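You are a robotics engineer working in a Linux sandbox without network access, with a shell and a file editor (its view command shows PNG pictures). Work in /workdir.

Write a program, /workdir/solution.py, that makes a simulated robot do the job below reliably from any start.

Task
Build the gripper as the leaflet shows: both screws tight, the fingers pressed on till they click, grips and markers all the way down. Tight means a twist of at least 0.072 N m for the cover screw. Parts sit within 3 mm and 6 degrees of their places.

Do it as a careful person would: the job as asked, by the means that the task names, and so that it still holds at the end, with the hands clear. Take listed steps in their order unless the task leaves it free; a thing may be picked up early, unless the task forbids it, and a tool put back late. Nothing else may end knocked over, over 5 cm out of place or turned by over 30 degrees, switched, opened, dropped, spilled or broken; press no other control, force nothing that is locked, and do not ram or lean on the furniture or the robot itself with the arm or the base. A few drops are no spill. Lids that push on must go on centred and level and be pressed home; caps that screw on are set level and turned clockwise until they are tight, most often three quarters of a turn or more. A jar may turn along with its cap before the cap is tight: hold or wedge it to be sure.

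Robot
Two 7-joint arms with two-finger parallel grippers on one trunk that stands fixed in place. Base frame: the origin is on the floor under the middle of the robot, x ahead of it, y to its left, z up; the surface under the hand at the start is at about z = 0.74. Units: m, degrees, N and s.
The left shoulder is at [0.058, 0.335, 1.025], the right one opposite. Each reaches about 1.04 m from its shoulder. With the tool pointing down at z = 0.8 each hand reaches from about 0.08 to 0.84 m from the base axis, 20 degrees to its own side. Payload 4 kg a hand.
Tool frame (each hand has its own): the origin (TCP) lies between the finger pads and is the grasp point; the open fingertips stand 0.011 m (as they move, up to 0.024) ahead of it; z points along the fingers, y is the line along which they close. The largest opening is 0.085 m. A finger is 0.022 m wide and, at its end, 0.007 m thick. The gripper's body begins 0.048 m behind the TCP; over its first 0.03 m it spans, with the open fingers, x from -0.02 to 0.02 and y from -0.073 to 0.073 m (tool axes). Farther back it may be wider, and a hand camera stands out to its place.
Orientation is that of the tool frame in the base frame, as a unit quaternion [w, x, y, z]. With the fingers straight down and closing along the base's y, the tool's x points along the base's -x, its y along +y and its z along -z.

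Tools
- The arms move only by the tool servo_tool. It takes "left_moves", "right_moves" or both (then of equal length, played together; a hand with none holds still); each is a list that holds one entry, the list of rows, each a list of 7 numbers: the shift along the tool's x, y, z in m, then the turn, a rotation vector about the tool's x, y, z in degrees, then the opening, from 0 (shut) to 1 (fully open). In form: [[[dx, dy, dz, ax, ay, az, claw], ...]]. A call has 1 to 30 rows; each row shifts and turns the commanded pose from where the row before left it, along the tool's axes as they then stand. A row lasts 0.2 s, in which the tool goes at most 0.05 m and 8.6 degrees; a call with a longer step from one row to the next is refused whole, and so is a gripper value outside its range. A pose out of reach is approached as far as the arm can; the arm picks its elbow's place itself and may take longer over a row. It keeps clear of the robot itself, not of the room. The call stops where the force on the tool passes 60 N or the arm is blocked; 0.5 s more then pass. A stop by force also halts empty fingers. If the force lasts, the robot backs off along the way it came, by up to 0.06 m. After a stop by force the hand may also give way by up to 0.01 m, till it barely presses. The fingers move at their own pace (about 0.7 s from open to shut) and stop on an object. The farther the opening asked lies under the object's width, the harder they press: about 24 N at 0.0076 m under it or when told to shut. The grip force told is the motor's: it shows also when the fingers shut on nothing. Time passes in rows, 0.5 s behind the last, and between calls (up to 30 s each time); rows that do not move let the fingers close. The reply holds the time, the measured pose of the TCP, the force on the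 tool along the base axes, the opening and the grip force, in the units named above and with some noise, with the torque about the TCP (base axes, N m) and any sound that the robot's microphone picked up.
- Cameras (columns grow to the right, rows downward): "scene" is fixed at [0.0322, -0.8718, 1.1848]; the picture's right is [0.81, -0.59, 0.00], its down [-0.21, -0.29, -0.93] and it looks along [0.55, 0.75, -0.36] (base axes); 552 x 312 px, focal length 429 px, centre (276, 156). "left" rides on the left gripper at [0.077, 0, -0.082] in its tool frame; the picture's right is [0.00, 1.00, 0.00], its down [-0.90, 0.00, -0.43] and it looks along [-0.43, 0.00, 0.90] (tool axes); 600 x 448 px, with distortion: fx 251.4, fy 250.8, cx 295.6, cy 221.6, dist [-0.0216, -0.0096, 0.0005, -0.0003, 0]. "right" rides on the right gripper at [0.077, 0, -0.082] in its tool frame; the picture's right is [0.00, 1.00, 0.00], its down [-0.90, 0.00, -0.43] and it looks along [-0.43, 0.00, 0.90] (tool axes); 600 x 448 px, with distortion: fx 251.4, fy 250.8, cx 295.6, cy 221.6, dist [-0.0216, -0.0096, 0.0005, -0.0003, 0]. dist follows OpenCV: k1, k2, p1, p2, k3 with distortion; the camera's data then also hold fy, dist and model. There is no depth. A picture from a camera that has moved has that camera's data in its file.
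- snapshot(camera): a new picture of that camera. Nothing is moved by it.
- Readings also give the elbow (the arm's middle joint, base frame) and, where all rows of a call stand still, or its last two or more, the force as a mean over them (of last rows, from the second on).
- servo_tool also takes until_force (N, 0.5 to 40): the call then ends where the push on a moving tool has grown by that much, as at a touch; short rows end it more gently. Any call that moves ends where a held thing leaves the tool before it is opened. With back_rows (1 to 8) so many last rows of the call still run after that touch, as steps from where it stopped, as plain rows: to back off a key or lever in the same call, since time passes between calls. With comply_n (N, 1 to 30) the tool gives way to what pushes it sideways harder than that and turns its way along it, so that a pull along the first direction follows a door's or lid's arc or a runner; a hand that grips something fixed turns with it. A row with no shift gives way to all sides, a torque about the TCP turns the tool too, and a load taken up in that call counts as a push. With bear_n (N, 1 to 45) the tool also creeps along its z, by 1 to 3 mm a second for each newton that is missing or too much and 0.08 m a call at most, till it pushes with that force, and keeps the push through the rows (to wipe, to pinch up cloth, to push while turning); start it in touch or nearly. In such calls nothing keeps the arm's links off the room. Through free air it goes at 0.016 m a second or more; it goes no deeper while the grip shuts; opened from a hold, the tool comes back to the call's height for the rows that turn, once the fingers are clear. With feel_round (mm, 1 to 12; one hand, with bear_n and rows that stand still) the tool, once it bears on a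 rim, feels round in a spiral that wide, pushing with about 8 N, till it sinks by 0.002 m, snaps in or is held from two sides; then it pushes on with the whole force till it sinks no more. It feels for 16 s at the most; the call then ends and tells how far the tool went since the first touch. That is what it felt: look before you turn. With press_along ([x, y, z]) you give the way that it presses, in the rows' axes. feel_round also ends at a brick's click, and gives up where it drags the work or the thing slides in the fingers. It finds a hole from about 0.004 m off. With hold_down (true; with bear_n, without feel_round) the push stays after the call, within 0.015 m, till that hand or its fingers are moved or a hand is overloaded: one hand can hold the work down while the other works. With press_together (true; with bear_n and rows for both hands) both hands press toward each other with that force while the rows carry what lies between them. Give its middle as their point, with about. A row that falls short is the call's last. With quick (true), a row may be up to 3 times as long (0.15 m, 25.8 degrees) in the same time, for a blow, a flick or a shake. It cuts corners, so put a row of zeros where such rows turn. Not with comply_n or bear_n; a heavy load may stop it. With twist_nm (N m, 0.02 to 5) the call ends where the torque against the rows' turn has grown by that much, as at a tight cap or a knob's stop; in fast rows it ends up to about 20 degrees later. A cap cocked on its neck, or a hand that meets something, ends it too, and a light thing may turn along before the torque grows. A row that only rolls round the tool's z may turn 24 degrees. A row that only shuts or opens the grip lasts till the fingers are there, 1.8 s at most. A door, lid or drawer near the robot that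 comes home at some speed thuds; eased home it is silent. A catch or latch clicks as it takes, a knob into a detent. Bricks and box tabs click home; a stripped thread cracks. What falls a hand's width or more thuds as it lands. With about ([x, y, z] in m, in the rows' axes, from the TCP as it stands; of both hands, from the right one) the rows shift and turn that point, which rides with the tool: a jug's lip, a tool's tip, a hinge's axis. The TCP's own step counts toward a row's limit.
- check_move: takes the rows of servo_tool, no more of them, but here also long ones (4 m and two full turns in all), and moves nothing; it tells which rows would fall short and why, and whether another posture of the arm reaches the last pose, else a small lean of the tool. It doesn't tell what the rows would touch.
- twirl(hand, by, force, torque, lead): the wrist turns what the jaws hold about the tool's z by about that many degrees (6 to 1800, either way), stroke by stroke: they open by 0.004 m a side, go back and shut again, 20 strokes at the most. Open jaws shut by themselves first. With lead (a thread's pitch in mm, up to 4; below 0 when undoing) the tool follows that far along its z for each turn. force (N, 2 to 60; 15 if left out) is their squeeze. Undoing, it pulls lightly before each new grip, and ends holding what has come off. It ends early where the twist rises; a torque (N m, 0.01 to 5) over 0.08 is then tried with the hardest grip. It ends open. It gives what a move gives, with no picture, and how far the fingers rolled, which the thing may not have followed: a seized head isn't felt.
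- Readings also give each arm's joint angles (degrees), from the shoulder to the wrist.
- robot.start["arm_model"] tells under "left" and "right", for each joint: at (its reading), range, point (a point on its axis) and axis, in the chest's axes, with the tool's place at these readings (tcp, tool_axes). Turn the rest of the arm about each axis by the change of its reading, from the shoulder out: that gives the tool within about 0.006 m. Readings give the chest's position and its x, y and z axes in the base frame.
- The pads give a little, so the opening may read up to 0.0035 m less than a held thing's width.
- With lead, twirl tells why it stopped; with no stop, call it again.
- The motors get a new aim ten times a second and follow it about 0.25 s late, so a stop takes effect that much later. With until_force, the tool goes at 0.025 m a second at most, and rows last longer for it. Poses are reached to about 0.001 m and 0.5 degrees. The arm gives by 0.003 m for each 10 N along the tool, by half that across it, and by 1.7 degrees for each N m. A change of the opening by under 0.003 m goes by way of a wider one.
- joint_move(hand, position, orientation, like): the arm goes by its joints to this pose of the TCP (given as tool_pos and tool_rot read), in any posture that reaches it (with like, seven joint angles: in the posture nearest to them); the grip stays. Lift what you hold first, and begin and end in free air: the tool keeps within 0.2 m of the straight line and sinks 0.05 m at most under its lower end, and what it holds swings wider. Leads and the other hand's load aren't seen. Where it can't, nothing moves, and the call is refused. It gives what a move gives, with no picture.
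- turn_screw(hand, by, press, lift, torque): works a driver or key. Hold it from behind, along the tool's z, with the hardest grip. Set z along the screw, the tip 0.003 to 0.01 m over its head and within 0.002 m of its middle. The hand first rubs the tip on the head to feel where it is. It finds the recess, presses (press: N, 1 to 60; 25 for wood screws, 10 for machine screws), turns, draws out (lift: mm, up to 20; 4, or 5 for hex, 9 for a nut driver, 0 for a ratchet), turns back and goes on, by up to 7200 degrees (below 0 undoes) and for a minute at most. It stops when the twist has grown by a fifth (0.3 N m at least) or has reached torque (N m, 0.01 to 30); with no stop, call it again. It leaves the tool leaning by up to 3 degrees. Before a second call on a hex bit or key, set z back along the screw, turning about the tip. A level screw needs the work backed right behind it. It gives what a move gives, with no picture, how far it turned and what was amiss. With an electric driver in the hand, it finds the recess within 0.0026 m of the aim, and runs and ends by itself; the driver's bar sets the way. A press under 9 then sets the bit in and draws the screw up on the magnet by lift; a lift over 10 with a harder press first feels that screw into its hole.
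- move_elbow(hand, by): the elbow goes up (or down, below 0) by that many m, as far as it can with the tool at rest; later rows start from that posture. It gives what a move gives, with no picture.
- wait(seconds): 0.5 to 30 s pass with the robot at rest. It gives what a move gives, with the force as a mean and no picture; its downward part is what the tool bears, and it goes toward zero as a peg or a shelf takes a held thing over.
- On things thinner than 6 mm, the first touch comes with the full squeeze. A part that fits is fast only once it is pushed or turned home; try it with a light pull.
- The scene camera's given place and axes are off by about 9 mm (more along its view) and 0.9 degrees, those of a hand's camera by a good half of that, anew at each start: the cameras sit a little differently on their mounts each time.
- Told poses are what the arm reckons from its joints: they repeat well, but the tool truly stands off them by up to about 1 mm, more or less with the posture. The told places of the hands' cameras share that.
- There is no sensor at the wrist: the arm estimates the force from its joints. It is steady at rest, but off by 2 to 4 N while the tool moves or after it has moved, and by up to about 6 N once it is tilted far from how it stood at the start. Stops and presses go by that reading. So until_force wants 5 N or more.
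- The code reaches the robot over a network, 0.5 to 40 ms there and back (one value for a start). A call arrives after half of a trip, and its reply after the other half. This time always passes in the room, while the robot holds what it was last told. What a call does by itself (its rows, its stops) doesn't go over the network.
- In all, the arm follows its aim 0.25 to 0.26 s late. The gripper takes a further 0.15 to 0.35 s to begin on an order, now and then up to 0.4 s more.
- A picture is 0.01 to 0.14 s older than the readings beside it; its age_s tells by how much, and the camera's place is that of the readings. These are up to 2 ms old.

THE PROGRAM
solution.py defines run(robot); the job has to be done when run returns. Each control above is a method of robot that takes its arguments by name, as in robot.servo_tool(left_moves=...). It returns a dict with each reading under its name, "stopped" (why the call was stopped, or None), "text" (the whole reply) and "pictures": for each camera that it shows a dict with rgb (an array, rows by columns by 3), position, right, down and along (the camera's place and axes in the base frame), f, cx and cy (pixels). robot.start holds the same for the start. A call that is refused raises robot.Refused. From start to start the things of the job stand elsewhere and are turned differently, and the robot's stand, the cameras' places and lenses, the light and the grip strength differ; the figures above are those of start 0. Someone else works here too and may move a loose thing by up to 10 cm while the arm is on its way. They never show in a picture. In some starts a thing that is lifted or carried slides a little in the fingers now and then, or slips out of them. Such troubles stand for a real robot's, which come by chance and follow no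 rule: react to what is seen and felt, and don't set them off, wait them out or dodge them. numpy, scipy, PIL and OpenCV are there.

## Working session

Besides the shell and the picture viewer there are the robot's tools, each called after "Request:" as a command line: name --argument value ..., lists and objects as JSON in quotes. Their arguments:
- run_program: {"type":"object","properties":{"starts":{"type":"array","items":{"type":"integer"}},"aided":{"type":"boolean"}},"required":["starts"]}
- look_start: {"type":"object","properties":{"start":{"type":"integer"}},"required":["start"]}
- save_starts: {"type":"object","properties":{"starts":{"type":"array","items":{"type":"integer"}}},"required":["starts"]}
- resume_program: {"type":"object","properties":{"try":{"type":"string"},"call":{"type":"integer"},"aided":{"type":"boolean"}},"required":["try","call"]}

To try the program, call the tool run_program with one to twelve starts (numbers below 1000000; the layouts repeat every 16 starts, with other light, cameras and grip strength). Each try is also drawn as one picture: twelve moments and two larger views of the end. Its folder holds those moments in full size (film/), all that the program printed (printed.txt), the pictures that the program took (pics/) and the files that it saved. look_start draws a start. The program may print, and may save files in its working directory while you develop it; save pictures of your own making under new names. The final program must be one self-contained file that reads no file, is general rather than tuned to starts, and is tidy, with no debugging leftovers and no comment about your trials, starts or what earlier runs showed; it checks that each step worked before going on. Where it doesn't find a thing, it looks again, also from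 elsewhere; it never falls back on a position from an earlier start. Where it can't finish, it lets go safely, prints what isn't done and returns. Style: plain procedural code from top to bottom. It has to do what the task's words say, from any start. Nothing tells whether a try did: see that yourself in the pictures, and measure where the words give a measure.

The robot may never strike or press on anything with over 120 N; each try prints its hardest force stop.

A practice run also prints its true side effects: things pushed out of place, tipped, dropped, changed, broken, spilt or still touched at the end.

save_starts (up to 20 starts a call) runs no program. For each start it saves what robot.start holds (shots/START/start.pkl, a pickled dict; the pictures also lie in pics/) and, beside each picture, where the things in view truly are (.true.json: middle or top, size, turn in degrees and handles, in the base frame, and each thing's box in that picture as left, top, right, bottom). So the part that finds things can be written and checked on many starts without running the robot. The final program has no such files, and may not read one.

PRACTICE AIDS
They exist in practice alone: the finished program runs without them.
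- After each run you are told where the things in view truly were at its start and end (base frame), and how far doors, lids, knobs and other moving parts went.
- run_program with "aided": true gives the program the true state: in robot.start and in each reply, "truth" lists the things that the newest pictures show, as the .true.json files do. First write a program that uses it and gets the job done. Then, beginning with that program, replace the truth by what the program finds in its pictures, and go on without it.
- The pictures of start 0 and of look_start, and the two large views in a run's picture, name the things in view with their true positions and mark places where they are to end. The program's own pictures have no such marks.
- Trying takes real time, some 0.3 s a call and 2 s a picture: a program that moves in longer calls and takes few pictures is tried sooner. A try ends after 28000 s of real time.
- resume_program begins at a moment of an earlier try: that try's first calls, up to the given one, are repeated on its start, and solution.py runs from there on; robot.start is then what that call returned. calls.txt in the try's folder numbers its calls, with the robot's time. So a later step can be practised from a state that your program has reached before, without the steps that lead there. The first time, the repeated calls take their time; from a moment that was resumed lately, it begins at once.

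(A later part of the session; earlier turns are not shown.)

```bash
cd /workdir; cat src/z_run.py src/i_drive.py
```

```text
# ---------------------------------------------------------------- the job

def build():
    survey()
    servo = insist(add, "servo", None, shift(z=8.05 * MM))
    pinion = insist(add, "pinion", servo, shift(z=34.1 * MM))
    lag = np.radians((heading(pinion["seat"]) + 180 / 14) % (360 / 14) - 180 / 14) * 10.5 * MM
    racks = [insist(add, "rack", None, turn("z", yaw) @ shift(lag - JAW, 0, 42.3 * MM)) for yaw in (0, 180)]
    cover = insist(add, "cover", None, shift(z=52.7 * MM))
    screws = [insist(add, "screw", cover, shift(x * MM, 0, -4 * MM)) for x in (60, -60)]
    for screw in screws:
        insist(drive, screw, tries=4)
    insist(put_back)
    fingers = [insist(add, "finger", rack, shift(z=19.4 * MM)) for rack in racks]
    for finger in fingers:
        insist(add, "grip", finger, shift(2.23 * MM, 0, 36 * MM))
    for finger, yaw in zip(fingers, (0, 180)):
        insist(add, "marker", finger, shift(-21.1 * MM, 0, 13.6 * MM) @ turn("z", yaw))


def undone():
    fitted = [part["kind"] for part in world["built"]]
    jobs = ["fit a " + kind for kind in FITS for _ in range(KINDS[kind][0] - fitted.count(kind))]
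    jobs += ["tighten a screw"] * (2 - sum("tight" in part for part in world["built"]))
    return jobs + ["put the screwdriver back"] * ("borrowed" in world)


def stand_clear():
    put_back()
    for hand in HANDS:
        park(hand)


def run(robot):
    setup(robot)
    try:
        build()
    except Trouble as trouble:
        print("Stopped:", trouble)
        recover()
    try:
        insist(stand_clear, tries=3)
    except Trouble as trouble:
        print("Stopped:", trouble)
    print("Not done: " + ", ".join(undone()) if undone() else "The gripper is built.")

# ---------------------------------------------------------------- the screwdriver

def from_behind(hand):
    """Tells whether a hand holds the screwdriver along its fingers."""
    load = world["held"][hand]
    return bool(load) and load["kind"] == "screwdriver" and lean(load["in_hand"], DOWN) < 45


def carrying(hand):
    """A height of the TCP at which a hand passes over all the parts with what it holds."""
    return cruise() + from_behind(hand) * (SHAFT - 0.03)


def hand_over(giver, grasps, wide):
    """Passes the screwdriver to the other hand in free air, by one of these grasps."""
    taker, driver, z = other(giver), world["held"][giver], carrying(giver)
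    side, options = np.sign(shoulder(giver if from_behind(giver) else taker)[1]), []
    park(taker)
    for x, y in itertools.product((0.42, 0.48), (0, -0.07)):
        T = shift(x, side * y, world["table"] + 0.23) @ turn("z", side * 90) @ shift(-SHAFT) @ LYING
        cost = route(giver, T @ inv(driver["in_hand"]), z, tool(taker))[0]
        options += [(cost + route(taker, T @ G @ shift(z=-0.07), 1.0, T @ inv(driver["in_hand"]))[0], T, G) for G in grasps if cost < np.inf]
    cost, *plan = cheapest(options)
    say("meet", cost, [round(option[0], 1) for option in options])
    if cost == np.inf:
        raise Trouble("the hands cannot meet")
    T, G = plan
    travel(giver, T @ inv(driver["in_hand"]), z)
    check_hold(giver, look(giver))
    T = tool(giver) @ driver["in_hand"]
    travel(taker, T @ G @ shift(z=-0.07), 1.0, wide + 0.02)
    picture = look(taker)
    views = [(picture, [own_hand(picture), (hand_shape(width(giver))["hull"], tool(giver))])]
    driver["pose"] = T
    driver["pose"], support = fit(shape(driver), T, views, T, belief(1.5, 1, shift(z=0.14)), (5, 3, 2, 1.5))
    say("offered", dict(driver, pose=T), driver["pose"], support)
    blocked = move(taker, driver["pose"] @ G, step=0.005, until_force=9, still=1)
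    if blocked or not shut_on(taker, wide, wide + 0.02):
        move(taker, world["aim"][taker] @ shift(z=-0.07), step=0.01)
        raise Trouble("the screwdriver was not handed over")
    world["held"][giver] = None
    take(taker, driver, G)
    play(giver, [], width(giver) + 0.02, still=2)
    move(giver, world["aim"][giver] @ shift(z=-0.07), step=0.012)
    park(giver)


def hold_driver(lengthwise):
    """Gets the screwdriver into a hand, from behind or from the side. Returns that hand."""
    if not any(world["held"].values()):
        if not loose("screwdriver"):
            search("screwdriver")
        driver = loose("screwdriver")[0]
        plan = plan_grasp(driver, holds(driver, PINCHES["screwdriver"][0], (87, 100, 112), [LYING]), lambda *_: 0)[1]
        if plan is None:
            doubt(driver)
            raise Trouble("the fingers cannot get at the screwdriver")
        pick(driver, LYING, *plan)
        world.setdefault("borrowed", (driver["pose"], plan[1]))
    hand = next(hand for hand in HANDS if world["held"][hand])
    if from_behind(hand) == lengthwise:
        return hand
    if lengthwise:
        hand_over(hand, [tool_down((0, 0, SHAFT), yaw) for yaw in (90, 270)], 31 * MM)
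    else:
        hand_over(hand, [world["borrowed"][1]], 32.5 * MM)
    return other(hand)


def put_back():
    """Lays the screwdriver down where it was taken."""
    if "borrowed" in world:
        lay(hold_driver(False), world["borrowed"][0])
        del world["borrowed"]


def tip_at(hand, spot):
    """The tool's pose that stands the screwdriver, turned as it is, on a spot of the housing."""
    yaw = heading(inv(housing()["pose"]) @ world["aim"][hand] @ world["held"][hand]["in_hand"])
    return tool_over(hand, shift(*spot) @ turn("z", yaw), 0.0)


def twist_on(hand):
    return world["reading"][hand + "_ft_torque"][2]


def roll(hand, degrees, first=(), **options):
    """Turns the screwdriver round its shaft, clockwise for degrees over 0, after some first steps in its own axes."""
    grip, rows = world["held"][hand]["in_hand"], int(np.ceil(abs(degrees) / 8.5))
    steps = itertools.accumulate([*first] + [turn("z", -degrees / max(rows, 1))] * rows, np.matmul)
    play(hand, [world["aim"][hand] @ grip @ step @ inv(grip) for step in steps], still=2, **options)
    say("roll", hand, degrees)


def draw_out(hand, lift):
    """Eases the twist, lifts the tip out of the recess, and turns the wrist back by whole quarter turns."""
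    roll(hand, -90 * round((joints(hand)[6] + 120) / 82), [turn("z", 3), shift(z=lift), np.eye(4)])
    trust_reading(hand, 0.0)


def aim_driver(screw):
    """Brings the screwdriver over a screw's head, and measures both. Returns the hand and the top of the head."""
    hand = hold_driver(True)
    place_housing()
    park(other(hand))
    head = screw["seat"][:3, 3] + 20 * MM * UP
    spots = [shift(*head) @ shift(y=0.016) @ turn("z", yaw) for yaw in range(0, 360, 30)]
    beside = cheapest((route(hand, tool_over(hand, spot, 0.03), carrying(hand), tool(other(hand)))[0], spot) for spot in spots)[1]
    travel(hand, tool_over(hand, beside, 0.03), carrying(hand))
    pictures = [look(hand)]
    check_hold(hand, pictures[0])
    check_work(pictures)
    feel_tip(hand, beside)
    move(hand, tip_at(hand, beside[:3, 3] + 0.005 * UP), step=0.005, still=1)
    # So far from the camera, its own error counts. It changes sides with a half turn, and is the same for the tip.
    seen = []
    for degrees in (0, -180 * np.sign(joints(hand)[6] + 0.01)):
        roll(hand, degrees)
        check_work([look(hand)])
        seen.append(moved(housing()["pose"], head))
    error = (seen[1] - seen[0]) * [0.5, 0.5, 0]
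    say("error", error * 1e3)
    housing()["pose"] = shift(*-error) @ housing()["pose"]
    world["held"][hand]["in_hand"] = shift(*-error @ tool(hand)[:3, :3]) @ world["held"][hand]["in_hand"]
    move(hand, tip_at(hand, head + 0.004 * UP), still=1)
    return hand, head


def turned_along(hand, head):
    """Tells whether the housing has begun to turn with the screw whose head is given."""
    work, picture = housing(), look(hand)
    starts = [work["pose"] @ shift(*head) @ turn("z", -degrees) @ shift(*-head) for degrees in range(0, 25, 4)]
    T, support = max((measure(work, [picture], start) for start in starts), key=lambda result: result[1])
    say("along", work, T, support)
    turned = support > 0.38 and heading(inv(T) @ work["pose"]) > 2.5
    if turned:
        work["pose"] = T
    return turned


def stroke(hand, head, far, slack):
    """Presses the tip in and turns it through the wrist's range, in short steps near the seat. Tells whether the screw is tight."""
    end = joints(hand)[6] + 220
    roll(hand, 270 if far else 25, [np.eye(4)] * 5, bear_n=PRESS, twist_nm=2 * FIRM)
    for _ in range(18):
        torque = twist_on(hand) - slack
        if torque > FIRM and (turned_along(hand, head) or torque > TIGHT):
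            return True
        if joints(hand)[6] > (165 if torque > FIRM else end):
            break
        roll(hand, 14 if torque > FIRM else 25, bear_n=PRESS)
    return False


def drive(screw):
    """Turns a screw down with the screwdriver until its head is on the cover and it is tight."""
    hand, head = aim_driver(screw)
    slack, lift, aside = [], 0.0, 0.0
    for k in range(12):
        draw_out(hand, lift)
        settle(hand, tip_at(hand, head + [aside * np.cos(2.5 * k), aside * np.sin(2.5 * k), 0.002]), 0.7 * MM)
        slack.append(twist_on(hand))
        screw["strokes"] = screw.get("strokes", 0) + 1
        tight = stroke(hand, head, screw["strokes"] <= 6, np.median(slack))
        height = height_over(hand, shift(z=COVER_TOP))
        if tight or height < -0.3 * MM:
            break
        lift, aside = head[2] - COVER_TOP - height + 0.002 + PRESS * 0.0005, MM * (screw["strokes"] > 8 and height > 3 * MM)
    say("tight", tight, height, twist_on(hand) - np.median(slack))
    roll(hand, -5)
    move(hand, shift(z=0.03) @ world["aim"][hand], step=0.005, still=1)
    trust_reading(hand, 0.0)
    if not tight or height > 3 * MM:
        raise Trouble("the screwdriver does not get the screw home")
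    screw.update(seat=shift(*head[:2], COVER_TOP - 15.7 * MM), tight=True)
    rebuild()
```

```bash
cd /workdir; cat src/a_geom.py src/b_motion.py src/g_look.py
```

```text
"""Builds the data gripper of the leaflet, guided by the two hand cameras."""
import functools
import itertools

import cv2
import numpy as np
from scipy import ndimage, spatial
from scipy.spatial.transform import Rotation

MM = 0.001
HANDS = ("left", "right")
FULL_WIDTH = 0.0853
TOOTH = 4.712 * MM
JAW = 36 * MM
COVER_TOP = 60.4 * MM
SHAFT = 184 * MM
PRESS = 8
FIRM, TIGHT = 0.14, 0.33  # twists on a screw that may be, and that surely are, more than the noise in the readings
UP = np.array([0.0, 0.0, 1.0])
BENCH = np.array([[0.24, -0.62], [1.0, 0.52]])
CELL = 0.004
world = {}


class Trouble(Exception):
    """A step did not work; the caller may try it again."""


# ---------------------------------------------------------------- poses

def pose(rot=None, at=(0, 0, 0)):
    T = np.eye(4)
    T[:3, :3] = np.eye(3) if rot is None else rot
    T[:3, 3] = at
    return T


def shift(x=0.0, y=0.0, z=0.0):
    return pose(None, (x, y, z))


def turn(axis, degrees):
    return twist(np.r_[0, 0, 0, np.eye(3)["xyz".index(axis)] * np.radians(degrees)])


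def twist(d):
    return pose(cv2.Rodrigues(np.asarray(d[3:], float))[0], d[:3])


def untwist(T):
    return np.r_[T[:3, 3], Rotation.from_matrix(T[:3, :3]).as_rotvec()]


def inv(T):
    return pose(T[:3, :3].T, -T[:3, :3].T @ T[:3, 3])


def moved(T, points):
    return np.asarray(points) @ T[:3, :3].T + T[:3, 3]


def squared(axes):
    """The rotation matrix nearest to three rounded axes."""
    return Rotation.from_matrix(np.array(axes).T).as_matrix()


def told_camera(picture):
    return pose(squared([picture["right"], picture["down"], picture["along"]]), picture["position"])


def angle(A, B):
    """Degrees between the orientations of two poses."""
    return np.degrees(np.arccos(np.clip((np.sum(A[:3, :3] * B[:3, :3]) - 1) / 2, -1, 1)))


def lean(A, B=np.eye(4)):
    """Degrees between the z axes of two poses."""
    return np.degrees(np.arccos(np.clip(A[:3, 2] @ B[:3, 2], -1, 1)))


def heading(T):
    return np.degrees(np.arctan2(T[1, 0], T[0, 0]))


def norm(v):
    return np.linalg.norm(v, axis=-1)


def unit(v):
    return v / (norm(v)[..., None] + 1e-12)


DOWN = turn("y", 180)
LYING = shift(z=7.2 * MM) @ turn("y", 86.9)  # how the screwdriver rests on the table


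def tool_down(at, yaw=0.0, tilt=0.0):
    """Fingers down at a point. At yaw 0 the camera is on the robot's side; tilt points the fingers away from it."""
    return shift(*at) @ turn("z", yaw) @ turn("y", -tilt) @ DOWN


# ---------------------------------------------------------------- the arms

def setup(robot):
    start = robot.start
    chest = pose(np.array(start["chest axes"]).T, start["chest position"])
    world.update(robot=robot, reading=start, arm={}, aim={}, claw={}, told_mount={}, mount={}, held={},
                 shapes=make_shapes(), things=[], built=[], last_seen={}, doubts=[], snaps=0, table=0.739)
    world["shapes"]["shell"] = world["shapes"]["housing"]
    for hand in HANDS:
        told = start["arm_model"][hand]
        tcp = chest @ pose(squared(told["tool_axes"]), told["tcp"])
        world["arm"][hand] = dict(at=np.array(told["at"]), range=np.array(told["range"]), tcp=tcp,
                                  point=moved(chest, told["point"]), axis=unit(told["axis"] @ chest[:3, :3].T))
        world["told_mount"][hand] = world["mount"][hand] = inv(tcp) @ told_camera(start["pictures"][hand])
        world["aim"][hand], world["claw"][hand], world["held"][hand] = tool(hand), 1.0, None


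def act(control, **args):
    try:
        world["reading"] = getattr(world["robot"], control)(**args)
    except world["robot"].Refused as refusal:
        raise Trouble("the robot refused a call: " + str(refusal))
    world["snaps"] += any(line.startswith("heard") and "snap" in line for line in world["reading"]["text"].split("\n"))
    return world["reading"]


def tool(hand):
    w, x, y, z = world["reading"][hand + "_tool_rot"]
    return pose(Rotation.from_quat([x, y, z, w]).as_matrix(), world["reading"][hand + "_tool_pos"])


def joints(hand):
    return np.array(world["reading"][hand + "_joint angles"], float)


def width(hand):
    return world["reading"][hand + "_gripper_width"]


def shoulder(hand):
    return world["arm"][hand]["point"][1]


def other(hand):
    return HANDS[1 - HANDS.index(hand)]


def forward(hand, q):
    """The tool's pose at these joint angles, and the joints' axes and points."""
    arm, T, axes, points = world["arm"][hand], np.eye(4), [], []
    for point, axis, change in zip(arm["point"], arm["axis"], np.radians(q - arm["at"])):
        axes.append(T[:3, :3] @ axis)
        points.append(T[:3, :3] @ point + T[:3, 3])
        rot = cv2.Rodrigues(axis * change)[0]
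        T = T @ pose(rot, point - rot @ point)
    return T @ arm["tcp"], np.array(axes), np.array(points)


def follow(hand, q, path):
    """Predicts the joint angles at the end of a path, and rates how awkward it is (inf: out of reach)."""
    low, high = world["arm"][hand]["range"].T
    awkward = 0.0
    for goal in path + path[-1:] * 2:
        T, axes, points = forward(hand, q)
        jacobian = np.r_[np.cross(axes, T[:3, 3] - points).T, axes.T]
        error = np.r_[goal[:3, 3] - T[:3, 3], cv2.Rodrigues(goal[:3, :3] @ T[:3, :3].T)[0].ravel()]
        for _ in range(2):
            step = np.degrees(jacobian.T @ np.linalg.solve(jacobian @ jacobian.T + 1e-4 * np.eye(6), error))
            free = (q + step > low) & (q + step < high)
            if free.all():
                break
            jacobian = jacobian * free
        q = np.clip(q + step, low, high)
        if norm(error[:3]) > 0.08 or q[3] < 8 or abs(q[2]) > 110:
            return q, np.inf
        margin = min((q - low).min(), (high - q).min())
        awkward = max(awkward, max(0, 12 - margin) / 6 + max(0, 36 - q[3]) ** 2 / 100 + max(0, abs(q[2]) - 55) / 20)
    return q, awkward if norm(error[:3]) < 0.003 and norm(error[3:]) < 0.02 else np.inf


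def between(A, B, step=0.04, degrees=8.0):
    d = untwist(inv(A) @ B)
    n = int(max(1, np.ceil(norm(d[:3]) / step), np.ceil(np.degrees(norm(d[3:])) / degrees)))
    return [A @ twist(d * k / n) for k in range(1, n + 1)]


def swing(A, B, extra):
    """A straight way from A to B that turns about the vertical, by extra degrees more than it has to."""
    rot = B[:3, :3] @ A[:3, :3].T
    spin = np.degrees(np.arctan2(rot[1, 0] - rot[0, 1], rot[0, 0] + rot[1, 1]))
    rest = untwist(inv(A) @ turn("z", -spin) @ B) * [0, 0, 0, 1, 1, 1]
    spin += extra
    n = int(max(1, np.ceil(norm(B[:3, 3] - A[:3, 3]) / 0.045), np.ceil((abs(spin) + np.degrees(norm(rest))) / 8.4)))
    return [pose((turn("z", spin * k / n) @ A @ twist(rest * k / n))[:3, :3], A[:3, 3] + (B[:3, 3] - A[:3, 3]) * k / n)
            for k in range(1, n + 1)]


def play(hand, path, opening=None, still=0, **options):
    """Sends a hand along a list of poses, with one opening for all or one for each. Returns why it stopped short, or None."""
    poses = [world["aim"][hand]] + path
    poses += poses[-1:] * still
    claws = np.broadcast_to(world["claw"][hand] if opening is None else np.clip(np.divide(opening, FULL_WIDTH), 0, 1), len(poses) - 1)
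    rows = [[*(untwist(inv(A) @ B) * np.repeat([1, 180 / np.pi], 3)).round(9).tolist(), float(claw)]
            for A, B, claw in zip(poses, poses[1:], claws)]
    world["claw"][hand], why = claws[-1], None
    for k in range(0, len(rows), 30):
        reply = act("servo_tool", **{hand + "_moves": [rows[k:k + 30]]}, **options)
        why = reply["stopped"] or ("out of reach" if "out of reach" in reply["text"] else None)
        world["aim"][hand] = tool(hand) if why or "bear_n" in options else poses[min(k + 30, len(rows))]
        load = world["held"][hand]
        if load and width(hand) < load["wide"] - 0.004:
            world["held"][hand], world["last_seen"][load["kind"]] = None, tool(hand) @ load["in_hand"]
            raise Trouble("the " + load["kind"] + " slipped out of the fingers")
        if why:
            break
    return why


def trust_reading(hand, share, turning=True):
    """Moves the remembered aim by a share of the way to where the tool is read to be."""
    off = untwist(inv(world["aim"][hand]) @ tool(hand))
    if norm(off[:3]) > 2 * MM or np.degrees(norm(off[3:])) > 1:
        share, turning = 1.0, True
    world["aim"][hand] = world["aim"][hand] @ twist(off * share * np.repeat([1, turning], 3))


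def move(hand, goal, opening=None, step=0.04, **options):
    return play(hand, between(world["aim"][hand], goal, step), opening, **options)


def settle(hand, goal, within=0.25 * MM):
    """Goes to a pose nearby, and corrects what the joints' friction leaves of the way of the TCP or of the load's foot."""
    point = world["held"][hand]["in_hand"][:3, 3] if world["held"][hand] else np.zeros(3)
    why = move(hand, goal, step=0.015, still=1)
    for _ in range(4):
        error = moved(tool(hand), point) - moved(goal, point)
        if why or norm(error * [1, 1, 0.5]) < within:
            break
        world["aim"][hand] = shift(*error * (0.6 if norm(error) < 2 * MM else 1)) @ world["aim"][hand]
        why = move(hand, goal, still=1)
    return why


def raised(T, z):
    return shift(z=max(0.0, z - T[2, 3])) @ T


def brushing(hand, path, mate):
    """Rates how near a hand and its load come on a way to the leaflet, or to the other hand at the pose mate."""
    points, load = hand_shape(width(hand) + 0.01)["corners"][::5], world["held"][hand]
    if load:
        points = np.r_[points, moved(load["in_hand"], shape(load)["corners"][::3])]
    swept, room = np.concatenate([moved(T, points) for T in path[::-2]]), 0.03
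    tall = [(shape(thing), thing["pose"], 0.0) for thing in loose("leaflet")]
    for model, T, margin in tall + [(hand_shape(width(other(hand))), mate, 0.01)] * (mate is not None):
        near = moved(inv(T), swept)
        near = near[((near > model["corners"].min(0) - 0.04) & (near < model["corners"].max(0) + 0.04)).all(1)]
        if len(near):
            room = min(room, distance(model["hull"], near).min() - margin)
    return crowding(room, 0.02)


def route(hand, goal, z, mate=None):
    """The cost and the poses of the handiest way up to a height, across, and down to a goal."""
    start = world["aim"][hand]
    A, B = raised(start, z), raised(goal, z)
    rise = between(start, A) if A[2, 3] > start[2, 3] + MM else []
    sink = between(B, goal) if B[2, 3] > goal[2, 3] + MM else []
    best = np.inf, None
    for extra in (0, 360, -360):
        path = rise + swing(A, B, extra) + sink
        if len(path) / 40 < best[0] and len(path) < len(rise + sink) + 52:
            cost = len(path) / 40 + follow(hand, joints(hand), path)[1]
            if cost < best[0]:
                best = cheapest([best, (cost + brushing(hand, path[len(rise):], mate), path)])
    return best


def raise_elbow(hand, sunk=30):
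    """Brings an elbow that has sunk to one side back over the arm."""
    if abs(joints(hand)[2]) > sunk:
        act("move_elbow", hand=hand, by=0.2)
        world["aim"][hand] = tool(hand)


def travel(hand, goal, z, opening=None):
    path = route(hand, goal, z, tool(other(hand)))[1]
    if path is None:
        raise Trouble("the arm cannot get there")
    why = play(hand, path, opening, still=1)
    if why:
        raise Trouble("the arm was stopped on its way: " + why)
    trust_reading(hand, 0.5)


def bearing(hand, at):
    """The direction from a shoulder to a point, in degrees."""
    return np.degrees(np.arctan2(at[1] - shoulder(hand)[1], at[0] - shoulder(hand)[0]))


def handiest(hand, goals, z):
    """Of several (cost, pose) options, the pose that is cheapest together with the way to it."""
    best = np.inf, None
    for cost, goal in sorted(goals, key=lambda option: option[0]):
        if cost < best[0]:
            best = cheapest([best, (cost + route(hand, goal, z, tool(other(hand)))[0], goal)])
    if best[1] is None:
        raise Trouble("the arm cannot get there")
    return best[1]


def park(hand):
    at = shoulder(hand) * [0, 1.3, 0] + [0.45, 0, 1.02]
    if norm(tool(hand)[:3, 3] - at) > 0.02:
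        z = carrying(hand) + 0.02
        travel(hand, handiest(hand, [(0.3 * (yaw < 90), tool_down(at, yaw)) for yaw in range(-45, 270, 45)], z), z)
    raise_elbow(hand)
# ---------------------------------------------------------------- keeping track of things

def known(kind):
    return [thing for thing in world["things"] + world["built"] + list(world["held"].values()) if thing and thing["kind"] == kind]


def loose(kind):
    return [thing for thing in world["things"] if thing["kind"] == kind]


def forget(thing):
    world["things"] = apart(world["things"], thing)
    world["last_seen"][thing["kind"]] = thing["pose"]


def doubt(thing):
    """Forgets a thing, and notes that it is not worth going there for it again."""
    forget(thing)
    world["doubts"].append((thing["kind"], middle(thing)))


def present(thing, pictures, T):
    """The share of a thing's inside, at a pose, in which the pictures show something other than plain ground."""
    yes, seen = showing([(picture, colour_map(picture)) for picture in pictures], moved(T, shape(thing)["probes"]), -1)
    return (yes.sum() + 1) / (seen.sum() + 1)


def candidates(kind, pictures, low, high, fallen):
    """What find gives, rated lower where a close look has found nothing before."""
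    found = find(kind, pictures, low, high, rests_of(kind, fallen))
    for thing in found:
        thing["rating"] -= 0.15 * sum(was == kind and norm(spot - middle(thing)) < 0.008 for was, spot in world["doubts"])
    return sorted(found, key=lambda thing: -thing["rating"])


def take_stock(pictures, low, high, fallen=()):
    """Forgets the things that the pictures show to be gone, and finds the missing ones in a patch of the table."""
    for thing in world["things"]:
        if thing["kind"] != "leaflet" and present(thing, pictures, thing["pose"]) < 0.45:
            forget(thing)
    for kind, (count, _, _) in KINDS.items():
        missing = count - len(known(kind))
        if missing > 0:
            found = candidates(kind, pictures, low, high, kind in fallen)
            say("found", kind, [(round(thing["rating"], 2), np.round(middle(thing), 3), round(lean(thing["rest"]))) for thing in found[:3]])
            world["things"] += [thing for thing in found if thing["rating"] > 0.33][:missing]


def sweep(aside=0.0):
    """Pictures of the whole table."""
    pictures, row = [], [(0.42, 0.94, 0), (0.57, 0.94, 0), (0.70, 0.96, 12)]
    if any(from_behind(hand) for hand in HANDS):
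        put_back()
    for hand, lanes in (("right", (-0.38, -0.12)), ("left", (0.36, 0.12))):
        park(other(hand))
        for y, stops in zip(lanes, (row, row[::-1])):
            for x, z, tilt in stops:
                goals = [(abs(yaw) / 30, tool_down((x - aside, y + aside, z), yaw, tilt)) for yaw in (0, -15, 15, -30, 30)]
                travel(hand, handiest(hand, goals, z), z, None if world["held"][hand] else FULL_WIDTH)
                pictures.append(look(hand))
    return pictures


def survey():
    pictures = sweep()
    for hand in HANDS:
        say("cal", calibrate(hand, [picture for picture in pictures if picture["hand"] == hand]))
    take_stock(pictures, *BENCH)
    map_ground(pictures)


def look_round(spot):
    """Close pictures of the table round a spot."""
    hand = min(HANDS, key=lambda hand: norm(spot - shoulder(hand)) + bool(world["held"][hand]) + from_behind(hand))
    park(other(hand))
    pictures = []
    for dx, dy in ((0.03, 0.06), (0.03, -0.06), (-0.05, -0.05), (-0.05, 0.05)):
        goals = []
        for yaw, tilt, up in itertools.product((0, -30, 30, -60, 60, 180), (0, 20, 40), (0.095, 0.13, 0.17)):
            T = shift(spot[0] + dx, spot[1] + dy, world["table"]) @ tool_down((0, 0, 0), bearing(hand, spot) + yaw, tilt) @ shift(z=-up)
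            if in_reach(hand, T) and T[2, 3] > world["table"] + 0.085 and clearance(T, FULL_WIDTH) > 0.02:
                goals.append((abs(yaw) / 60 + tilt / 30 + up * 15, T))
        try:
            travel(hand, handiest(hand, goals, cruise()), cruise(), None if world["held"][hand] else FULL_WIDTH)
            pictures.append(look(hand))
        except Trouble:
            continue
    return pictures


def search(kind):
    """Looks for a part where it was last, then wherever something like it shows on the whole table."""
    spots = [moved(world["last_seen"][kind], world["shapes"][kind]["probes"][0])] if kind in world["last_seen"] else []
    for aside in (0.04, -0.03, None):
        for spot in spots:
            take_stock(look_round(spot), spot[:2] - 0.15, spot[:2] + 0.15, [kind])
            if loose(kind):
                return
        if aside:
            spots = [middle(thing) for thing in candidates(kind, sweep(aside), *BENCH, True)[:3]]
    raise Trouble("no " + kind + " is to be seen")


def slid_over(picture, thing, span):
    """The poses, the best first, at which a thing fits a picture when it is slid and turned a little on the table."""
    found, centre = [], middle(thing)
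    hiding = screens(picture, centre, thing)
    for yaw in (0, -7, 7, -14, 14):
        if abs(yaw) < 180 / KINDS[thing["kind"]][1]:
            T = shift(*centre) @ turn("z", yaw) @ shift(*-centre) @ thing["pose"]
            match, step = slide(picture, shape(thing), T, hiding, span)
            found.append((-match, shift(*on_level(picture, project(picture, centre) + step, centre[2])[0] - centre) @ T))
    return [T for _, T in sorted(found, key=lambda option: option[0])]


def bar_contrast(picture, T):
    """How much darker a marker's top is along the place of its bar than beside it."""
    lines = moved(T, np.array([ring([(x, y) for y in (-3, -1, 1, 3)], 18.1) for x in (-2.03, -4.07, 0.5)]))
    return sample(smooth(picture), project(picture, lines)).mean((1, 2)) @ [-2, 1, 1]


def confirm(thing, picture):
    """Measures a thing in a close picture, or forgets it if it isn't there."""
    fits = [measure(thing, [picture], T) for T in [thing["pose"]] + slid_over(picture, thing, 14)[:2]]
    T, support = max(fits, key=lambda result: result[1])
    if thing["kind"] == "marker" and lean(T) < 30:
        T, support = measure(thing, [picture], max((T @ turn("z", a) for a in (0, 90, 180, 270)), key=lambda S: bar_contrast(picture, S)))
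    say("confirm", thing, T, support)
    if support < (0.2 if thing["kind"] == "screw" else 0.38) or present(thing, [picture], T) < 0.6:
        doubt(thing)
        raise Trouble("the " + thing["kind"] + " is not where it was")
    thing["pose"] = T


def best_fit(fits, expected):
    """Of several (pose, support) results the best; those far from the expected pose have to be better to count."""
    return max(fits, key=lambda result: result[1] - 12 * norm(result[0][:3, 3] - expected[:3, 3]))


def check_hold(hand, picture):
    """Measures how a thing lies in the fingers. It may have slid down the pads, and the long screwdriver may be askew."""
    thing = world["held"][hand]
    thing["pose"] = expected = picture["tool"] @ thing["in_hand"]
    pads, views = picture["tool"] @ shift(z=0.02), [(picture, screens(picture, picture["tool"][:3, 3], thing))]
    if thing["kind"] == "screwdriver":
        sureness = belief((1.5, 0.5, 2), (2, 2, 0.5), inv(expected) @ pads)
        starts = [pads @ turn("x", a) @ turn("y", b) @ inv(pads) @ expected for a in (0, -1.5, 1.5) for b in (0, -1.5, 1.5)]
    else:
        sureness = belief((0.3, 0.2, 2.5), (0.3, 0.8, 0.4), inv(expected) @ pads)
        starts = [shift(z=-slid * MM) @ expected for slid in (0, 2.5, 5, 7.5)]
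    T, support = best_fit([fit(shape(thing), T, views, expected, sureness) for T in starts], expected)
    say("hold", thing, T, support, picture["tool"])
    thing["in_hand"] = inv(picture["tool"]) @ T


def check_tip(hand, picture):
    """Measures where the tip of a held screw or screwdriver is, once its height is known."""
    thing = world["held"][hand]
    thing["pose"] = expected = picture["tool"] @ thing["in_hand"]
    model, views = shape(thing), [(picture, screens(picture, expected[:3, 3], thing))]
    if thing["kind"] == "screw":
        model, sureness = only(model, model["points"][:, 2] < 9 * MM), belief((3, 3, 0.1), 0.3)
    else:
        sureness = belief((3, 3, 0.1), (1, 1, 0.3))
    starts = [shift(*(picture["tool"][:3, :2] @ (x * MM, y * MM))[:2]) @ expected for x in (0, -1.5, 1.5, -3, 3) for y in (0, -1.2, 1.2)]
    T, support = best_fit([fit(model, T, views, expected, sureness) for T in starts], expected)
    say("tip", thing, T, support, picture["tool"])
    thing["in_hand"] = inv(picture["tool"]) @ T


def assembled(parts):
    return merged([(world["shapes"]["shell"], np.eye(4))] + [(shape(part), part["seat"]) for part in parts])


def rebuild():
    """Makes one shape of the housing and what is fitted to it."""
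    world["shapes"]["housing"] = assembled(world["built"])


def check_work(pictures):
    """Measures where the housing stands."""
    work = housing()
    if len(pictures) == 1:
        confirm(work, pictures[0])
    views = [(picture, screens(picture, middle(work), work)) for picture in pictures]
    T, support = fit(shape(work), work["pose"], views, level(work, work["pose"]), belief([20, 20, 1], [0.15, 0.15, 20]))
    say("work", work, T, support)
    work["pose"] = T


def upright(T):
    return shift(*T[:3, 3]) @ turn("z", heading(T))


def in_line(T):
    """A pose on the housing's long axis and square to it, as near as can be to the given one."""
    return shift(T[0, 3], 0, T[2, 3]) @ turn("z", 180 * round(heading(T) / 180))


def fit_fitted(parts, pictures, expected, steps, sureness):
    """The pose on the housing of the first of several parts that move as one, and the share of their edges found."""
    work = housing()
    model = merged([(shape(part), inv(parts[0]["seat"]) @ part["seat"]) for part in parts])
    others = assembled(apart(world["built"], *parts))["hull"], work["pose"]
    views = [(picture, screens(picture, middle(work), work) + [others]) for picture in pictures]
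    expected, steps = work["pose"] @ expected, np.array(steps) @ work["pose"][:3, :3].T
    match = edge_match(views, model, expected, steps)
    peaks = [k for k in np.argsort(-match) if len(steps) < 4 or match[k] == match[max(0, k - 1):k + 2].max()][:3]
    T, support = best_fit([fit(model, shift(*steps[k]) @ expected, views, expected, sureness) for k in peaks], expected)
    return inv(work["pose"]) @ T, support


def check_train(root, pictures):
    """Measures a part in the housing again, along with all that rides on it. A rack may have slid."""
    parts = [part for part in world["built"] if part["root"] == root]
    was, slides = parts[0]["seat"], parts[0]["kind"] == "rack"
    steps = [(x * MM, 0, 0) for x in (np.arange(-12, 12.1, 0.75) if slides and len(pictures) <= len(parts) else [0])]
    T, support = fit_fitted(parts, pictures, in_line(was), steps, belief([5 if slides else 1, 0.3, 0.15], [0.3, 0.3, 0.5]))
    say("parent", dict(parts[0], pose=was), T, support)
    if support > 0.25:
        for part in parts:
            part["seat"] = upright(T) @ inv(was) @ part["seat"]
        rebuild()
```

```bash
cd /workdir; cat src/e_find.py src/f_plan.py
```

```text
# ---------------------------------------------------------------- finding things on the table

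# hue from and to, saturation from and to, brightness (as a share of the ground's) from and to
COLOURS = dict(dark=(0, 360, 0, 0.35, 0, 0.62), pale=(0, 360, 0, 0.26, 0.36, 9), blue=(205, 232, 0.45, 1, 0, 9),
               purple=(240, 310, 0.18, 1, 0, 9), orange=(12, 34, 0.5, 1, 0, 9), brass=(34, 70, 0.42, 1, 0, 9),
               wood=(25, 46, 0.28, 0.6, 0.6, 9), red=(-25, 14, 0.3, 1, 0, 9))
UNSEEN = -1

# how many there are, in how many ways round each looks the same, and its colours; the largest come first
KINDS = dict(leaflet=(1, 1, "blue"), housing=(1, 2, "dark"), cover=(1, 2, "blue"), screwdriver=(1, 1, "dark red"),
             block=(1, 2, "wood"), servo=(1, 2, "purple pale"), finger=(2, 1, "orange"), pinion=(1, 14, "brass dark"),
             grip=(2, 2, "dark"), rack=(2, 1, "pale"), marker=(2, 4, "pale dark"), screw=(2, 12, "pale dark"))


def shape(thing):
    return world["shapes"][thing["kind"]]


def housing():
    if not loose("housing"):
        raise Trouble("the housing has been moved")
    return loose("housing")[0]


def middle(thing):
    corners = shape(thing)["corners"]
    return moved(thing["pose"], (corners.min(0) + corners.max(0)) / 2)


def apart(things, *but):
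    return [thing for thing in things if not any(thing is one for one in but)]


def screens(picture, spot, *but):
    """What can hide a spot in a picture: the hand, what it holds, and the things near by."""
    found = [own_hand(picture)]
    if picture["load"] and apart([picture["load"]], *but):
        found.append((shape(picture["load"])["hull"], picture["tool"] @ picture["load"]["in_hand"]))
    return found + [(shape(thing)["hull"], thing["pose"]) for thing in apart(world["things"], *but)
                    if norm(middle(thing) - spot) < 0.07 + np.abs(shape(thing)["corners"]).max()]


def dot(radius):
    return cv2.getStructuringElement(cv2.MORPH_ELLIPSE, (2 * radius + 1, 2 * radius + 1))


def covered(picture, hull, T):
    """The pixels in which a hull hides what lies beyond it."""
    rows, columns = picture["rgb"].shape[:2]
    uv = np.stack(np.meshgrid(np.arange(1.5, columns, 4), np.arange(1.5, rows, 4)), -1)
    M = inv(T) @ camera(picture)
    mask = hidden(hull, moved(M, rays(picture, uv) * 0.3), M[:3, 3]).reshape(uv.shape[:2]).astype(np.uint8)
    return cv2.dilate(cv2.resize(mask, (columns, rows), interpolation=cv2.INTER_NEAREST), dot(5)) > 0


def colour_map(picture):
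    """For each pixel: 0 on wide plain ground, UNSEEN behind the hand, else a bit for each of the COLOURS that fits."""
    if "colours" not in picture:
        image, hand = cv2.GaussianBlur(picture["rgb"].astype(np.float32), (0, 0), 1.0), covered(picture, *own_hand(picture))
        du, dv = (cv2.Sobel(image, cv2.CV_32F, k, 1 - k) / 8 for k in (1, 0))
        slope = np.sqrt((du ** 2 + dv ** 2).sum(2)) / (image.mean(2) / 255 + 0.25)
        calm = ((slope < max(5.0, 2.8 * np.median(slope[~hand]))) & ~hand).astype(np.uint8)
        count, patch, stats, _ = cv2.connectedComponentsWithStats(cv2.morphologyEx(calm, cv2.MORPH_OPEN, dot(5)), connectivity=4)
        tint = np.array([np.bincount(patch.ravel(), image[..., k].ravel(), count) for k in range(3)]).T / stats[:, 4:] + 1
        area, light = stats[:, 4] * (np.arange(count) > 0), np.percentile(image[~hand].max(1), 65)
        hue, strength, _ = cv2.cvtColor(tint[None].astype(np.float32), cv2.COLOR_RGB2HSV)[0].T
        wide = (area > 5000) & (strength < np.where(hue < 60, 0.3, 0.46)) & (tint.max(1) > 0.58 * light)
        ground = wide | (area > 250) & (np.abs(np.log(tint[:, None] / tint[wide])).max(2) < 0.1).any(1)
        hue, strength, bright = cv2.split(cv2.cvtColor(smooth(picture), cv2.COLOR_RGB2HSV))
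        bits = np.full(hue.shape, 1 << len(COLOURS), np.int16)
        for k, (h0, h1, s0, s1, b0, b1) in enumerate(COLOURS.values()):
            bits[((hue - h0) % 360 <= h1 - h0) & (strength >= s0) & (strength <= s1) & (bright >= b0 * light) & (bright <= b1 * light)] |= 1 << k
        bits[ground[patch]] = 0
        bits[hand] = UNSEEN
        picture["colours"] = bits
    return picture["colours"]


def silhouette(picture, things):
    blot = np.zeros(picture["rgb"].shape[:2], np.uint8)
    for thing in things:
        view = inv(camera(picture)) @ thing["pose"]
        for solid in shape(thing)["solids"]:
            if np.ptp(solid, axis=0).max() > 0.15:
                solid = np.linspace(solid[:, None], solid, 12).reshape(-1, 3)
            seen = moved(view, solid)
            seen = seen[norm(seen[:, :2]) < 1.7 * seen[:, 2]]
            if len(seen) > 2:
                cv2.fillConvexPoly(blot, cv2.convexHull(np.round(pixels(picture, seen)).astype(np.int32)), 1)
    return blot


def unexplained(picture):
    """The colour map without the things that are known."""
    load = [dict(picture["load"], pose=picture["tool"] @ picture["load"]["in_hand"])] if picture["load"] else []
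    return np.where(cv2.dilate(silhouette(picture, world["things"] + load), dot(3)) > 0, UNSEEN, colour_map(picture))


def standing_free(thing, maps):
    """The share of plain ground in a band round a thing."""
    band = [0]
    for picture, colours in maps:
        blot, size = silhouette(picture, [thing]), int(picture["f"] * 0.01 / norm(camera(picture)[:3, 3] - middle(thing))) + 3
        band += list(colours[(cv2.dilate(blot, dot(size + 4)) > cv2.dilate(blot, dot(size))) & (colours != UNSEEN)] == 0)
    return np.mean(band)


def showing(maps, points, bits):
    """For each point, in how many of the (picture, colour map) pairs it shows one of these colours, and how many show it."""
    yes, seen = np.zeros(len(points)), np.zeros(len(points))
    for picture, colours in maps:
        near = np.flatnonzero(norm(points - camera(picture)[:3, 3]) < 0.5)
        uv = project(picture, points[near])
        inside = in_frame(picture, uv, 1)
        found = colours[tuple(np.round(uv[inside]).astype(int).T[::-1])]
        seen[near[inside]] += found != UNSEEN
        yes[near[inside]] += (found != UNSEEN) & (found & bits > 0)
    return yes, seen


def table_grid(low, high, z, step=0.002):
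    return np.stack(np.meshgrid(np.arange(low[0], high[0], step), np.arange(low[1], high[1], step), [z], indexing="ij"), -1)[:, :, 0]


def best_views(maps, spot, most=4):
    """The pictures that show a spot best."""
    clear = [picture for picture, _ in maps if showing([(picture, colour_map(picture))], spot[None], 0)[1][0]]
    return sorted(clear, key=lambda picture: norm(camera(picture)[:3, 3] - spot))[:most]


def edge_match(views, model, T, shifts):
    """How well a shape's edges match (picture, screens) views at each of several shifts from a pose."""
    total, count = np.zeros(len(shifts)), 8
    for picture, hiding in views:
        k = edges_in_view(picture, model, T, hiding)
        points = moved(T, model["points"][k])
        along = project(picture, points + 1e-4 * model["along"][k] @ T[:3, :3].T) - project(picture, points)
        direction = np.round(np.arctan2(along[:, 0], -along[:, 1]) * 8 / np.pi).astype(int) % 8
        maps, uv = edge_maps(picture), np.round(project(picture, points + shifts[:, None])).astype(int)
        total += maps[direction, uv[..., 1].clip(0, maps.shape[1] - 1), uv[..., 0].clip(0, maps.shape[2] - 1)].sum(1)
        count += len(k)
    return total / count


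def guesses(kind, rest, maps, low, high):
    """Poses, with their rating, at which a kind of thing resting in one way fits the pictures' colours and edges."""
    model, turns, on_top = world["shapes"][kind], KINDS[kind][1], world["built"] * (kind == "housing")
    tints = [[1 << list(COLOURS).index(colour) for colour in KINDS[one][2].split()] for one in [kind] + [part["kind"] for part in on_top]]
    bits, main = set(sum(tints, [])), sum({tint[0] for tint in tints})
    probes, found = moved(rest, model["probes"]), []
    cells = table_grid(low, high, world["table"] + probes[0, 2]).reshape(-1, 3)
    yes, seen = showing(maps, cells, sum(bits))
    cells = cells[(yes > 0.7 * seen) & (seen >= min(2, (len(maps) + 1) // 2))]
    cells = cells[np.max([showing(maps, cells + step, main)[0] for step in np.r_[np.eye(3), -np.eye(3)] * 0.006], 0) > 0]
    sparse = only(model, slice(None, None, 1 + len(model["points"]) // 220))
    span = 360 / turns if lean(rest) < 1 else 360
    reach = min(0.08, norm((moved(rest, model["corners"]) - probes[0])[:, :2]).max())
    first = heading(world["last_seen"][kind]) - span / 2 if on_top else 0
    for yaw in first + np.linspace(0, span, int(np.ceil(np.radians(span) * reach / 0.0035)), endpoint=False):
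        spots, misses, spokes = cells, np.zeros(len(cells)), moved(turn("z", yaw), probes - probes[0])
        for spoke in spokes[1:]:
            yes, seen = showing(maps, spots + spoke, sum(bits))
            misses = misses + 1 - (yes + 0.3) / (seen + 0.5) / 0.95
            spots, misses = spots[misses < 2.6], misses[misses < 2.6]
        tiles = np.unique(np.round(spots / 0.06), axis=0, return_inverse=True)[1].ravel()
        for tile in np.unique(tiles):
            group = spots[tiles == tile]
            T = shift(*group.mean(0)) @ turn("z", yaw) @ shift(*-probes[0]) @ rest
            views = [(picture, [own_hand(picture)]) for picture in best_views(maps, group.mean(0))]
            match = edge_match(views, sparse, T, group - group.mean(0)) - 0.04 * misses[tiles == tile]
            found.append((match.max(), shift(*group[match.argmax()] - group.mean(0)) @ T))
    return found


def rests_of(kind, fallen=True):
    """The poses in which a thing can rest on the table, the usual one first."""
    if kind == "screwdriver" or not fallen or kind == "housing" and world["built"]:
        return [LYING if kind == "screwdriver" else np.eye(4)]
    model, rests = world["shapes"][kind], [np.eye(4)]
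    corners = model["corners"]
    inner = np.stack(np.meshgrid(*np.linspace(corners.min(0), corners.max(0), 25).T), -1).reshape(-1, 3)
    centre, faces = inner[distance(model["hull"], inner) < 0].mean(0), spatial.ConvexHull(corners).equations
    for face in sorted(faces, key=lambda face: abs(face[1]) - face[:3] @ centre - face[3]):
        rest = pose(Rotation.align_vectors([-UP], [face[:3]])[0].as_matrix(), -face[3] * UP)
        foot = centre - face[:3] * (face[:3] @ centre + face[3])
        sides = faces[faces[:, :3] @ face[:3] < 0.9999]
        stable = ((sides[:, :3] @ foot + sides[:, 3]) / norm(np.cross(sides[:, :3], face[:3])).clip(min=1e-6)).max() < -0.04 * norm(foot - centre)
        turns = KINDS[kind][1]
        if stable and all(np.degrees(np.arccos(np.clip((rest @ turn("z", 360 * k / turns))[2, :3] @ one[2, :3], -1, 1))) > 16
                          for one in rests for k in range(turns)):
            rests.append(rest)
    return rests


def level(thing, T):
    """The pose that a thing would have if it rested level on the table."""
    rest = thing["rest"]
    at = T @ inv(rest)
    return shift(at[0, 3], at[1, 3], world["table"]) @ turn("z", heading(at)) @ rest


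def measure(thing, pictures, start=None, reaches=(3, 2, 1.5, 1.2)):
    """Fits the pose of a thing on the table to pictures; returns the pose and the share of its edges found."""
    T = thing["pose"] if start is None else start
    views = [(picture, screens(picture, T[:3, 3], thing)) for picture in pictures]
    return fit(shape(thing), T, views, level(thing, T), belief([20, 20, 1.2], [1.5, 1.5, 20], inv(thing["rest"])), reaches)


def find(kind, pictures, low, high, rests):
    """New things of a kind within a patch of the table, the likeliest first."""
    maps = [(picture, unexplained(picture)) for picture in pictures]
    options = [(match, T, rest) for rest in rests for match, T in guesses(kind, rest, maps, low, high)]
    tried, found = [], []
    for match, T, rest in sorted(options, key=lambda option: -option[0]):
        near = [S for S in tried if norm(T[:3, 3] - S[:3, 3]) < 0.03]
        if len(tried) < 14 and len(near) < 4 and all(norm(T[:3, 3] - S[:3, 3]) > 0.004 or angle(S, T) > 25 for S in near):
            tried.append(T)
            thing = dict(kind=kind, pose=T, rest=rest)
            views = best_views(maps, moved(T, shape(thing)["probes"][0]))
            thing["pose"], support = measure(thing, views)
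            free = 1 if kind == "leaflet" else standing_free(thing, [pair for pair in maps if any(pair[0] is one for one in views)])
            thing["rating"] = (match + support) / 2 * min(1, 0.4 + free)
            found.append(thing)
    distinct = []
    for thing in sorted(found, key=lambda thing: -thing["rating"]):
        if all(distance(shape(one)["hull"], moved(inv(one["pose"]) @ thing["pose"], shape(thing)["probes"])).min() > 0.004 for one in distinct):
            distinct.append(thing)
    return distinct
# ---------------------------------------------------------------- planning grasps and places

# Where the pads may pinch a part, in mm: the point, the hand's turn about the part's z, and the width there.
# The first list is for fitting the part; the second serves only to move it, turn it over or hold it still.
PINCHES = dict(
    screwdriver=([(4, 0, 138, 0, 32.5)], []),
    housing=([(x, 0, 26, 0, 58) for x in (32, -32)], [(x, 0, 46, 0, 58) for x in (52, -52)]),
    servo=([(0, 0, 23, 0, 22)], [(0, 0, 18, 90, 40)]),
    pinion=([(0, 0, 5, 90, 23.3)], []),
    rack=([(0, 0, 26.5, yaw, 9.1) for yaw in (90, 270)],
          [(0, 0, 26.5, yaw, 9.1) for yaw in (0, 180)] + [(25, -14.05, 5, yaw, 9.7) for yaw in (0, 180)]),
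    cover=([(0, 0, 4.9, 0, 58)], [(x, 0, 4.9, 0, 58) for x in (25, -25)]),
    screw=([(0, 0, 20, 0, 8.9)], []),
    finger=([(1, 0, 20, yaw, 17) for yaw in (0, 180)], [(2.23, 0, 44, yaw, 8.1) for yaw in (90, 270)]),
    grip=([(0, 0, 12, 0, 20), (0, 0, 12, 90, 16)], []),
    marker=([(x, 0, 12, yaw, 18) for x in (0, -3, 3) for yaw in (0, 180)], [(0, 0, 10, yaw, 18) for yaw in (90, 270)]))


def alike(kind):
    """The turns after which a part is the same again; the bar on a marker leaves none."""
    turns = 1 if kind == "marker" else KINDS[kind][1]
    return [turn("z", 360 * k / turns) for k in range(turns)]


def cheapest(options):
    return min(options, key=lambda option: option[0], default=(np.inf, None))


def clearance(T, opening, *but):
    """The least distance between a hand at a pose and the known things."""
    return min([0.03] + [gap(hand_shape(opening), inv(thing["pose"]) @ T, shape(thing)) - 3 * MM * (thing["kind"] == "leaflet")
                         for thing in apart(world["things"], *but) if norm(middle(thing) - T[:3, 3]) < 0.45])


def crowding(room, wanted=0.008):
    return np.inf if room < 0.4 * MM else 3 * max(0.0, 1 - room / wanted) ** 2


def cruise():
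    """A height of the TCP at which the hand and its load pass over all the parts."""
    tops = [moved(thing["pose"], shape(thing)["corners"])[:, 2].max() for thing in world["things"] if thing["kind"] in PINCHES]
    return max([world["table"] + 0.055] + tops) + 0.07


def in_reach(hand, T):
    return norm((T @ shift(z=-0.31))[:3, 3] - shoulder(hand)) < 0.73


def effort(hand, T):
    return route(hand, T, cruise())[0] if in_reach(hand, T) else np.inf


def holds(thing, pinches, tilts, rests):
    """The (cost, tool pose in the part's axes, width) of each grasp that stays off the table in all these rests."""
    found = []
    for x, y, z, yaw, wide in pinches:
        hand = hand_shape((wide + 2) * MM)
        margin = np.where(hand["corners"][:, 2] > -0.02, 1.7, 8) * MM
        for tilt in tilts:
            for depth, aside in sorted(itertools.product((6, 4.5, 3, 2), (0, 4, -4, 8, -8)), key=lambda o: abs(o[1]) / 3 - o[0]):
                G = tool_down(np.array([x, y, z]) * MM, yaw, tilt) @ shift(aside * MM, 0, depth * MM - fingertip(wide * MM))
                fits = [S @ G for S in alike(thing["kind"]) if all(
                    lean(rest @ S @ G, DOWN) < 62 and (moved(rest @ S @ G, hand["corners"])[:, 2] > margin).all() for rest in rests)]
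                if fits and gap(hand, G, shape(thing)) > 0.4 * MM:
                    found += [(abs(tilt) / 25 + abs(aside) / 10 + (6 - depth) / 5, H, wide * MM) for H in fits]
                    break
    return found


def plan_grasp(thing, grasps, onward):
    """The cost and the (hand, grasp, width, opening) of the best way to take a thing; onward rates what comes after."""
    options = []
    for cost, G, wide in grasps:
        T = thing["pose"] @ G
        hands = [hand for hand in HANDS if in_reach(hand, T) and not world["held"][hand]]
        if hands:
            more, opening = cheapest((crowding(min(clearance(T, wide + extra, thing), clearance(T @ shift(z=-0.04), wide + extra, thing),
                                                   2 * gap(hand_shape(wide + extra), G, shape(thing)) + 2 * MM)) + (0.022 - extra) * 60,
                                      min(wide + extra, FULL_WIDTH)) for extra in (0.022, 0.012, 0.006))
            options += [(cost + more, cost + more + angle(world["aim"][hand], T) / 340, hand, G, wide, opening) for hand in hands]
    best, rated = (np.inf, None), 0
    for cost, least, hand, G, wide, opening in sorted(options, key=lambda option: option[1]):
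        if least >= best[0] or rated >= 10:
            break
        cost += effort(hand, thing["pose"] @ G @ shift(z=-0.065)) + 0.2 * effort(hand, thing["pose"] @ G)
        cost += onward(hand, G, wide) if cost < best[0] else 0
        best, rated = cheapest([best, (cost, (hand, G, wide, opening))]), rated + (best[0] < np.inf)
    return best


def plan_seat(hand, kind, G, wide, seat, depth):
    """The cost of the best way round to fit a part that is held so, and that turn."""
    work, options = housing(), []
    for S in alike(kind):
        eye = (seat @ S @ shift(z=depth + 0.008) @ G @ world["mount"][hand])[:3, 3]
        blind = hidden(shape(work)["hull"], moved(seat, [[0, 0, depth + MM]]), eye)[0]
        room = crowding(clearance(work["pose"] @ seat @ S @ G, wide + 0.008), 0.004)
        T = work["pose"] @ seat @ S @ shift(z=depth) @ G
        options.append((room + 4 * blind + angle(world["aim"][hand], T) / 340, T, S))
    best, rated = (np.inf, None), 0
    for cost, T, S in sorted(options, key=lambda option: option[0]):
        if cost < best[0] and rated < 4:
            best, rated = cheapest([best, (cost + effort(hand, T), S)]), rated + (best[0] < np.inf)
    return best


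def map_ground(pictures):
    """Notes how far each spot of the table is from a mat's edge or from something unknown."""
    grid = table_grid(*BENCH, world["table"], CELL)
    cells, tint, count = grid.reshape(-1, 3), np.zeros((grid[..., 0].size, 3)), np.zeros(grid[..., 0].size)
    for picture in pictures:
        plain = np.flatnonzero(np.subtract(*showing([(picture, colour_map(picture))], cells, -1)) < 0)
        colour = np.log(smooth(picture)[tuple(np.round(project(picture, cells[plain])).astype(int).T[::-1])] + 1)
        tint[plain] += colour - colour.mean(1, keepdims=True)
        count[plain] += 1
    unknown = (count == 0).reshape(grid.shape[:2])
    nearest = ndimage.distance_transform_edt(unknown, return_distances=False, return_indices=True)
    tint = ndimage.median_filter((tint / np.maximum(count, 1)[:, None]).reshape(grid.shape)[tuple(nearest)], (5, 5, 1))
    edge = norm(ndimage.maximum_filter(tint, (3, 3, 1)) - ndimage.minimum_filter(tint, (3, 3, 1))) > 0.09
    strange = ndimage.binary_opening(unknown, np.ones((3, 3))) & (room_map() > 0.03)
    world["flat"] = ndimage.distance_transform_edt(~(edge | strange), CELL)


def cell_of(points):
    return np.round((points[..., :2] - BENCH[0]) / CELL).astype(int)


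def room_map(*but):
    """How far each spot of the table is from the known things."""
    free = np.ones(table_grid(*BENCH, 0, CELL).shape[:2], np.uint8)
    for thing in apart(world["things"], *but):
        cv2.fillConvexPoly(free, cv2.convexHull(cell_of(moved(thing["pose"], shape(thing)["corners"]))[:, ::-1].astype(np.int32)), 0)
    return ndimage.distance_transform_edt(free, CELL)


def site_costs(spots, footprint, *but):
    """How ill each spot suits a thing with this footprint: it should be flat, roomy and handy for both arms."""
    rows, columns = np.moveaxis(cell_of(spots[:, None] + footprint), -1, 0)
    flat, room = (field[rows.clip(0, field.shape[0] - 1), columns.clip(0, field.shape[1] - 1)].min(1)
                  for field in (world["flat"], room_map(*but)))
    stretch = np.max([norm((spots - shoulder(hand))[:, :2]) for hand in HANDS], 0)
    return (8 * (1 - flat / 0.016).clip(min=0) + 10 * (1 - room / 0.065).clip(min=0) ** 2 + 20 * (room < 0.015)
            + 250 * (stretch - 0.48).clip(min=0) ** 2 + 300 * (0.39 - spots[:, 0]).clip(min=0) ** 2)


def best_site(footprint, *but):
    spots = table_grid((0.33, -0.35), (0.66, 0.35), world["table"], 0.01).reshape(-1, 3)
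    costs = site_costs(spots, footprint, *but)
    return costs.min(), spots[costs.argmin()]
```

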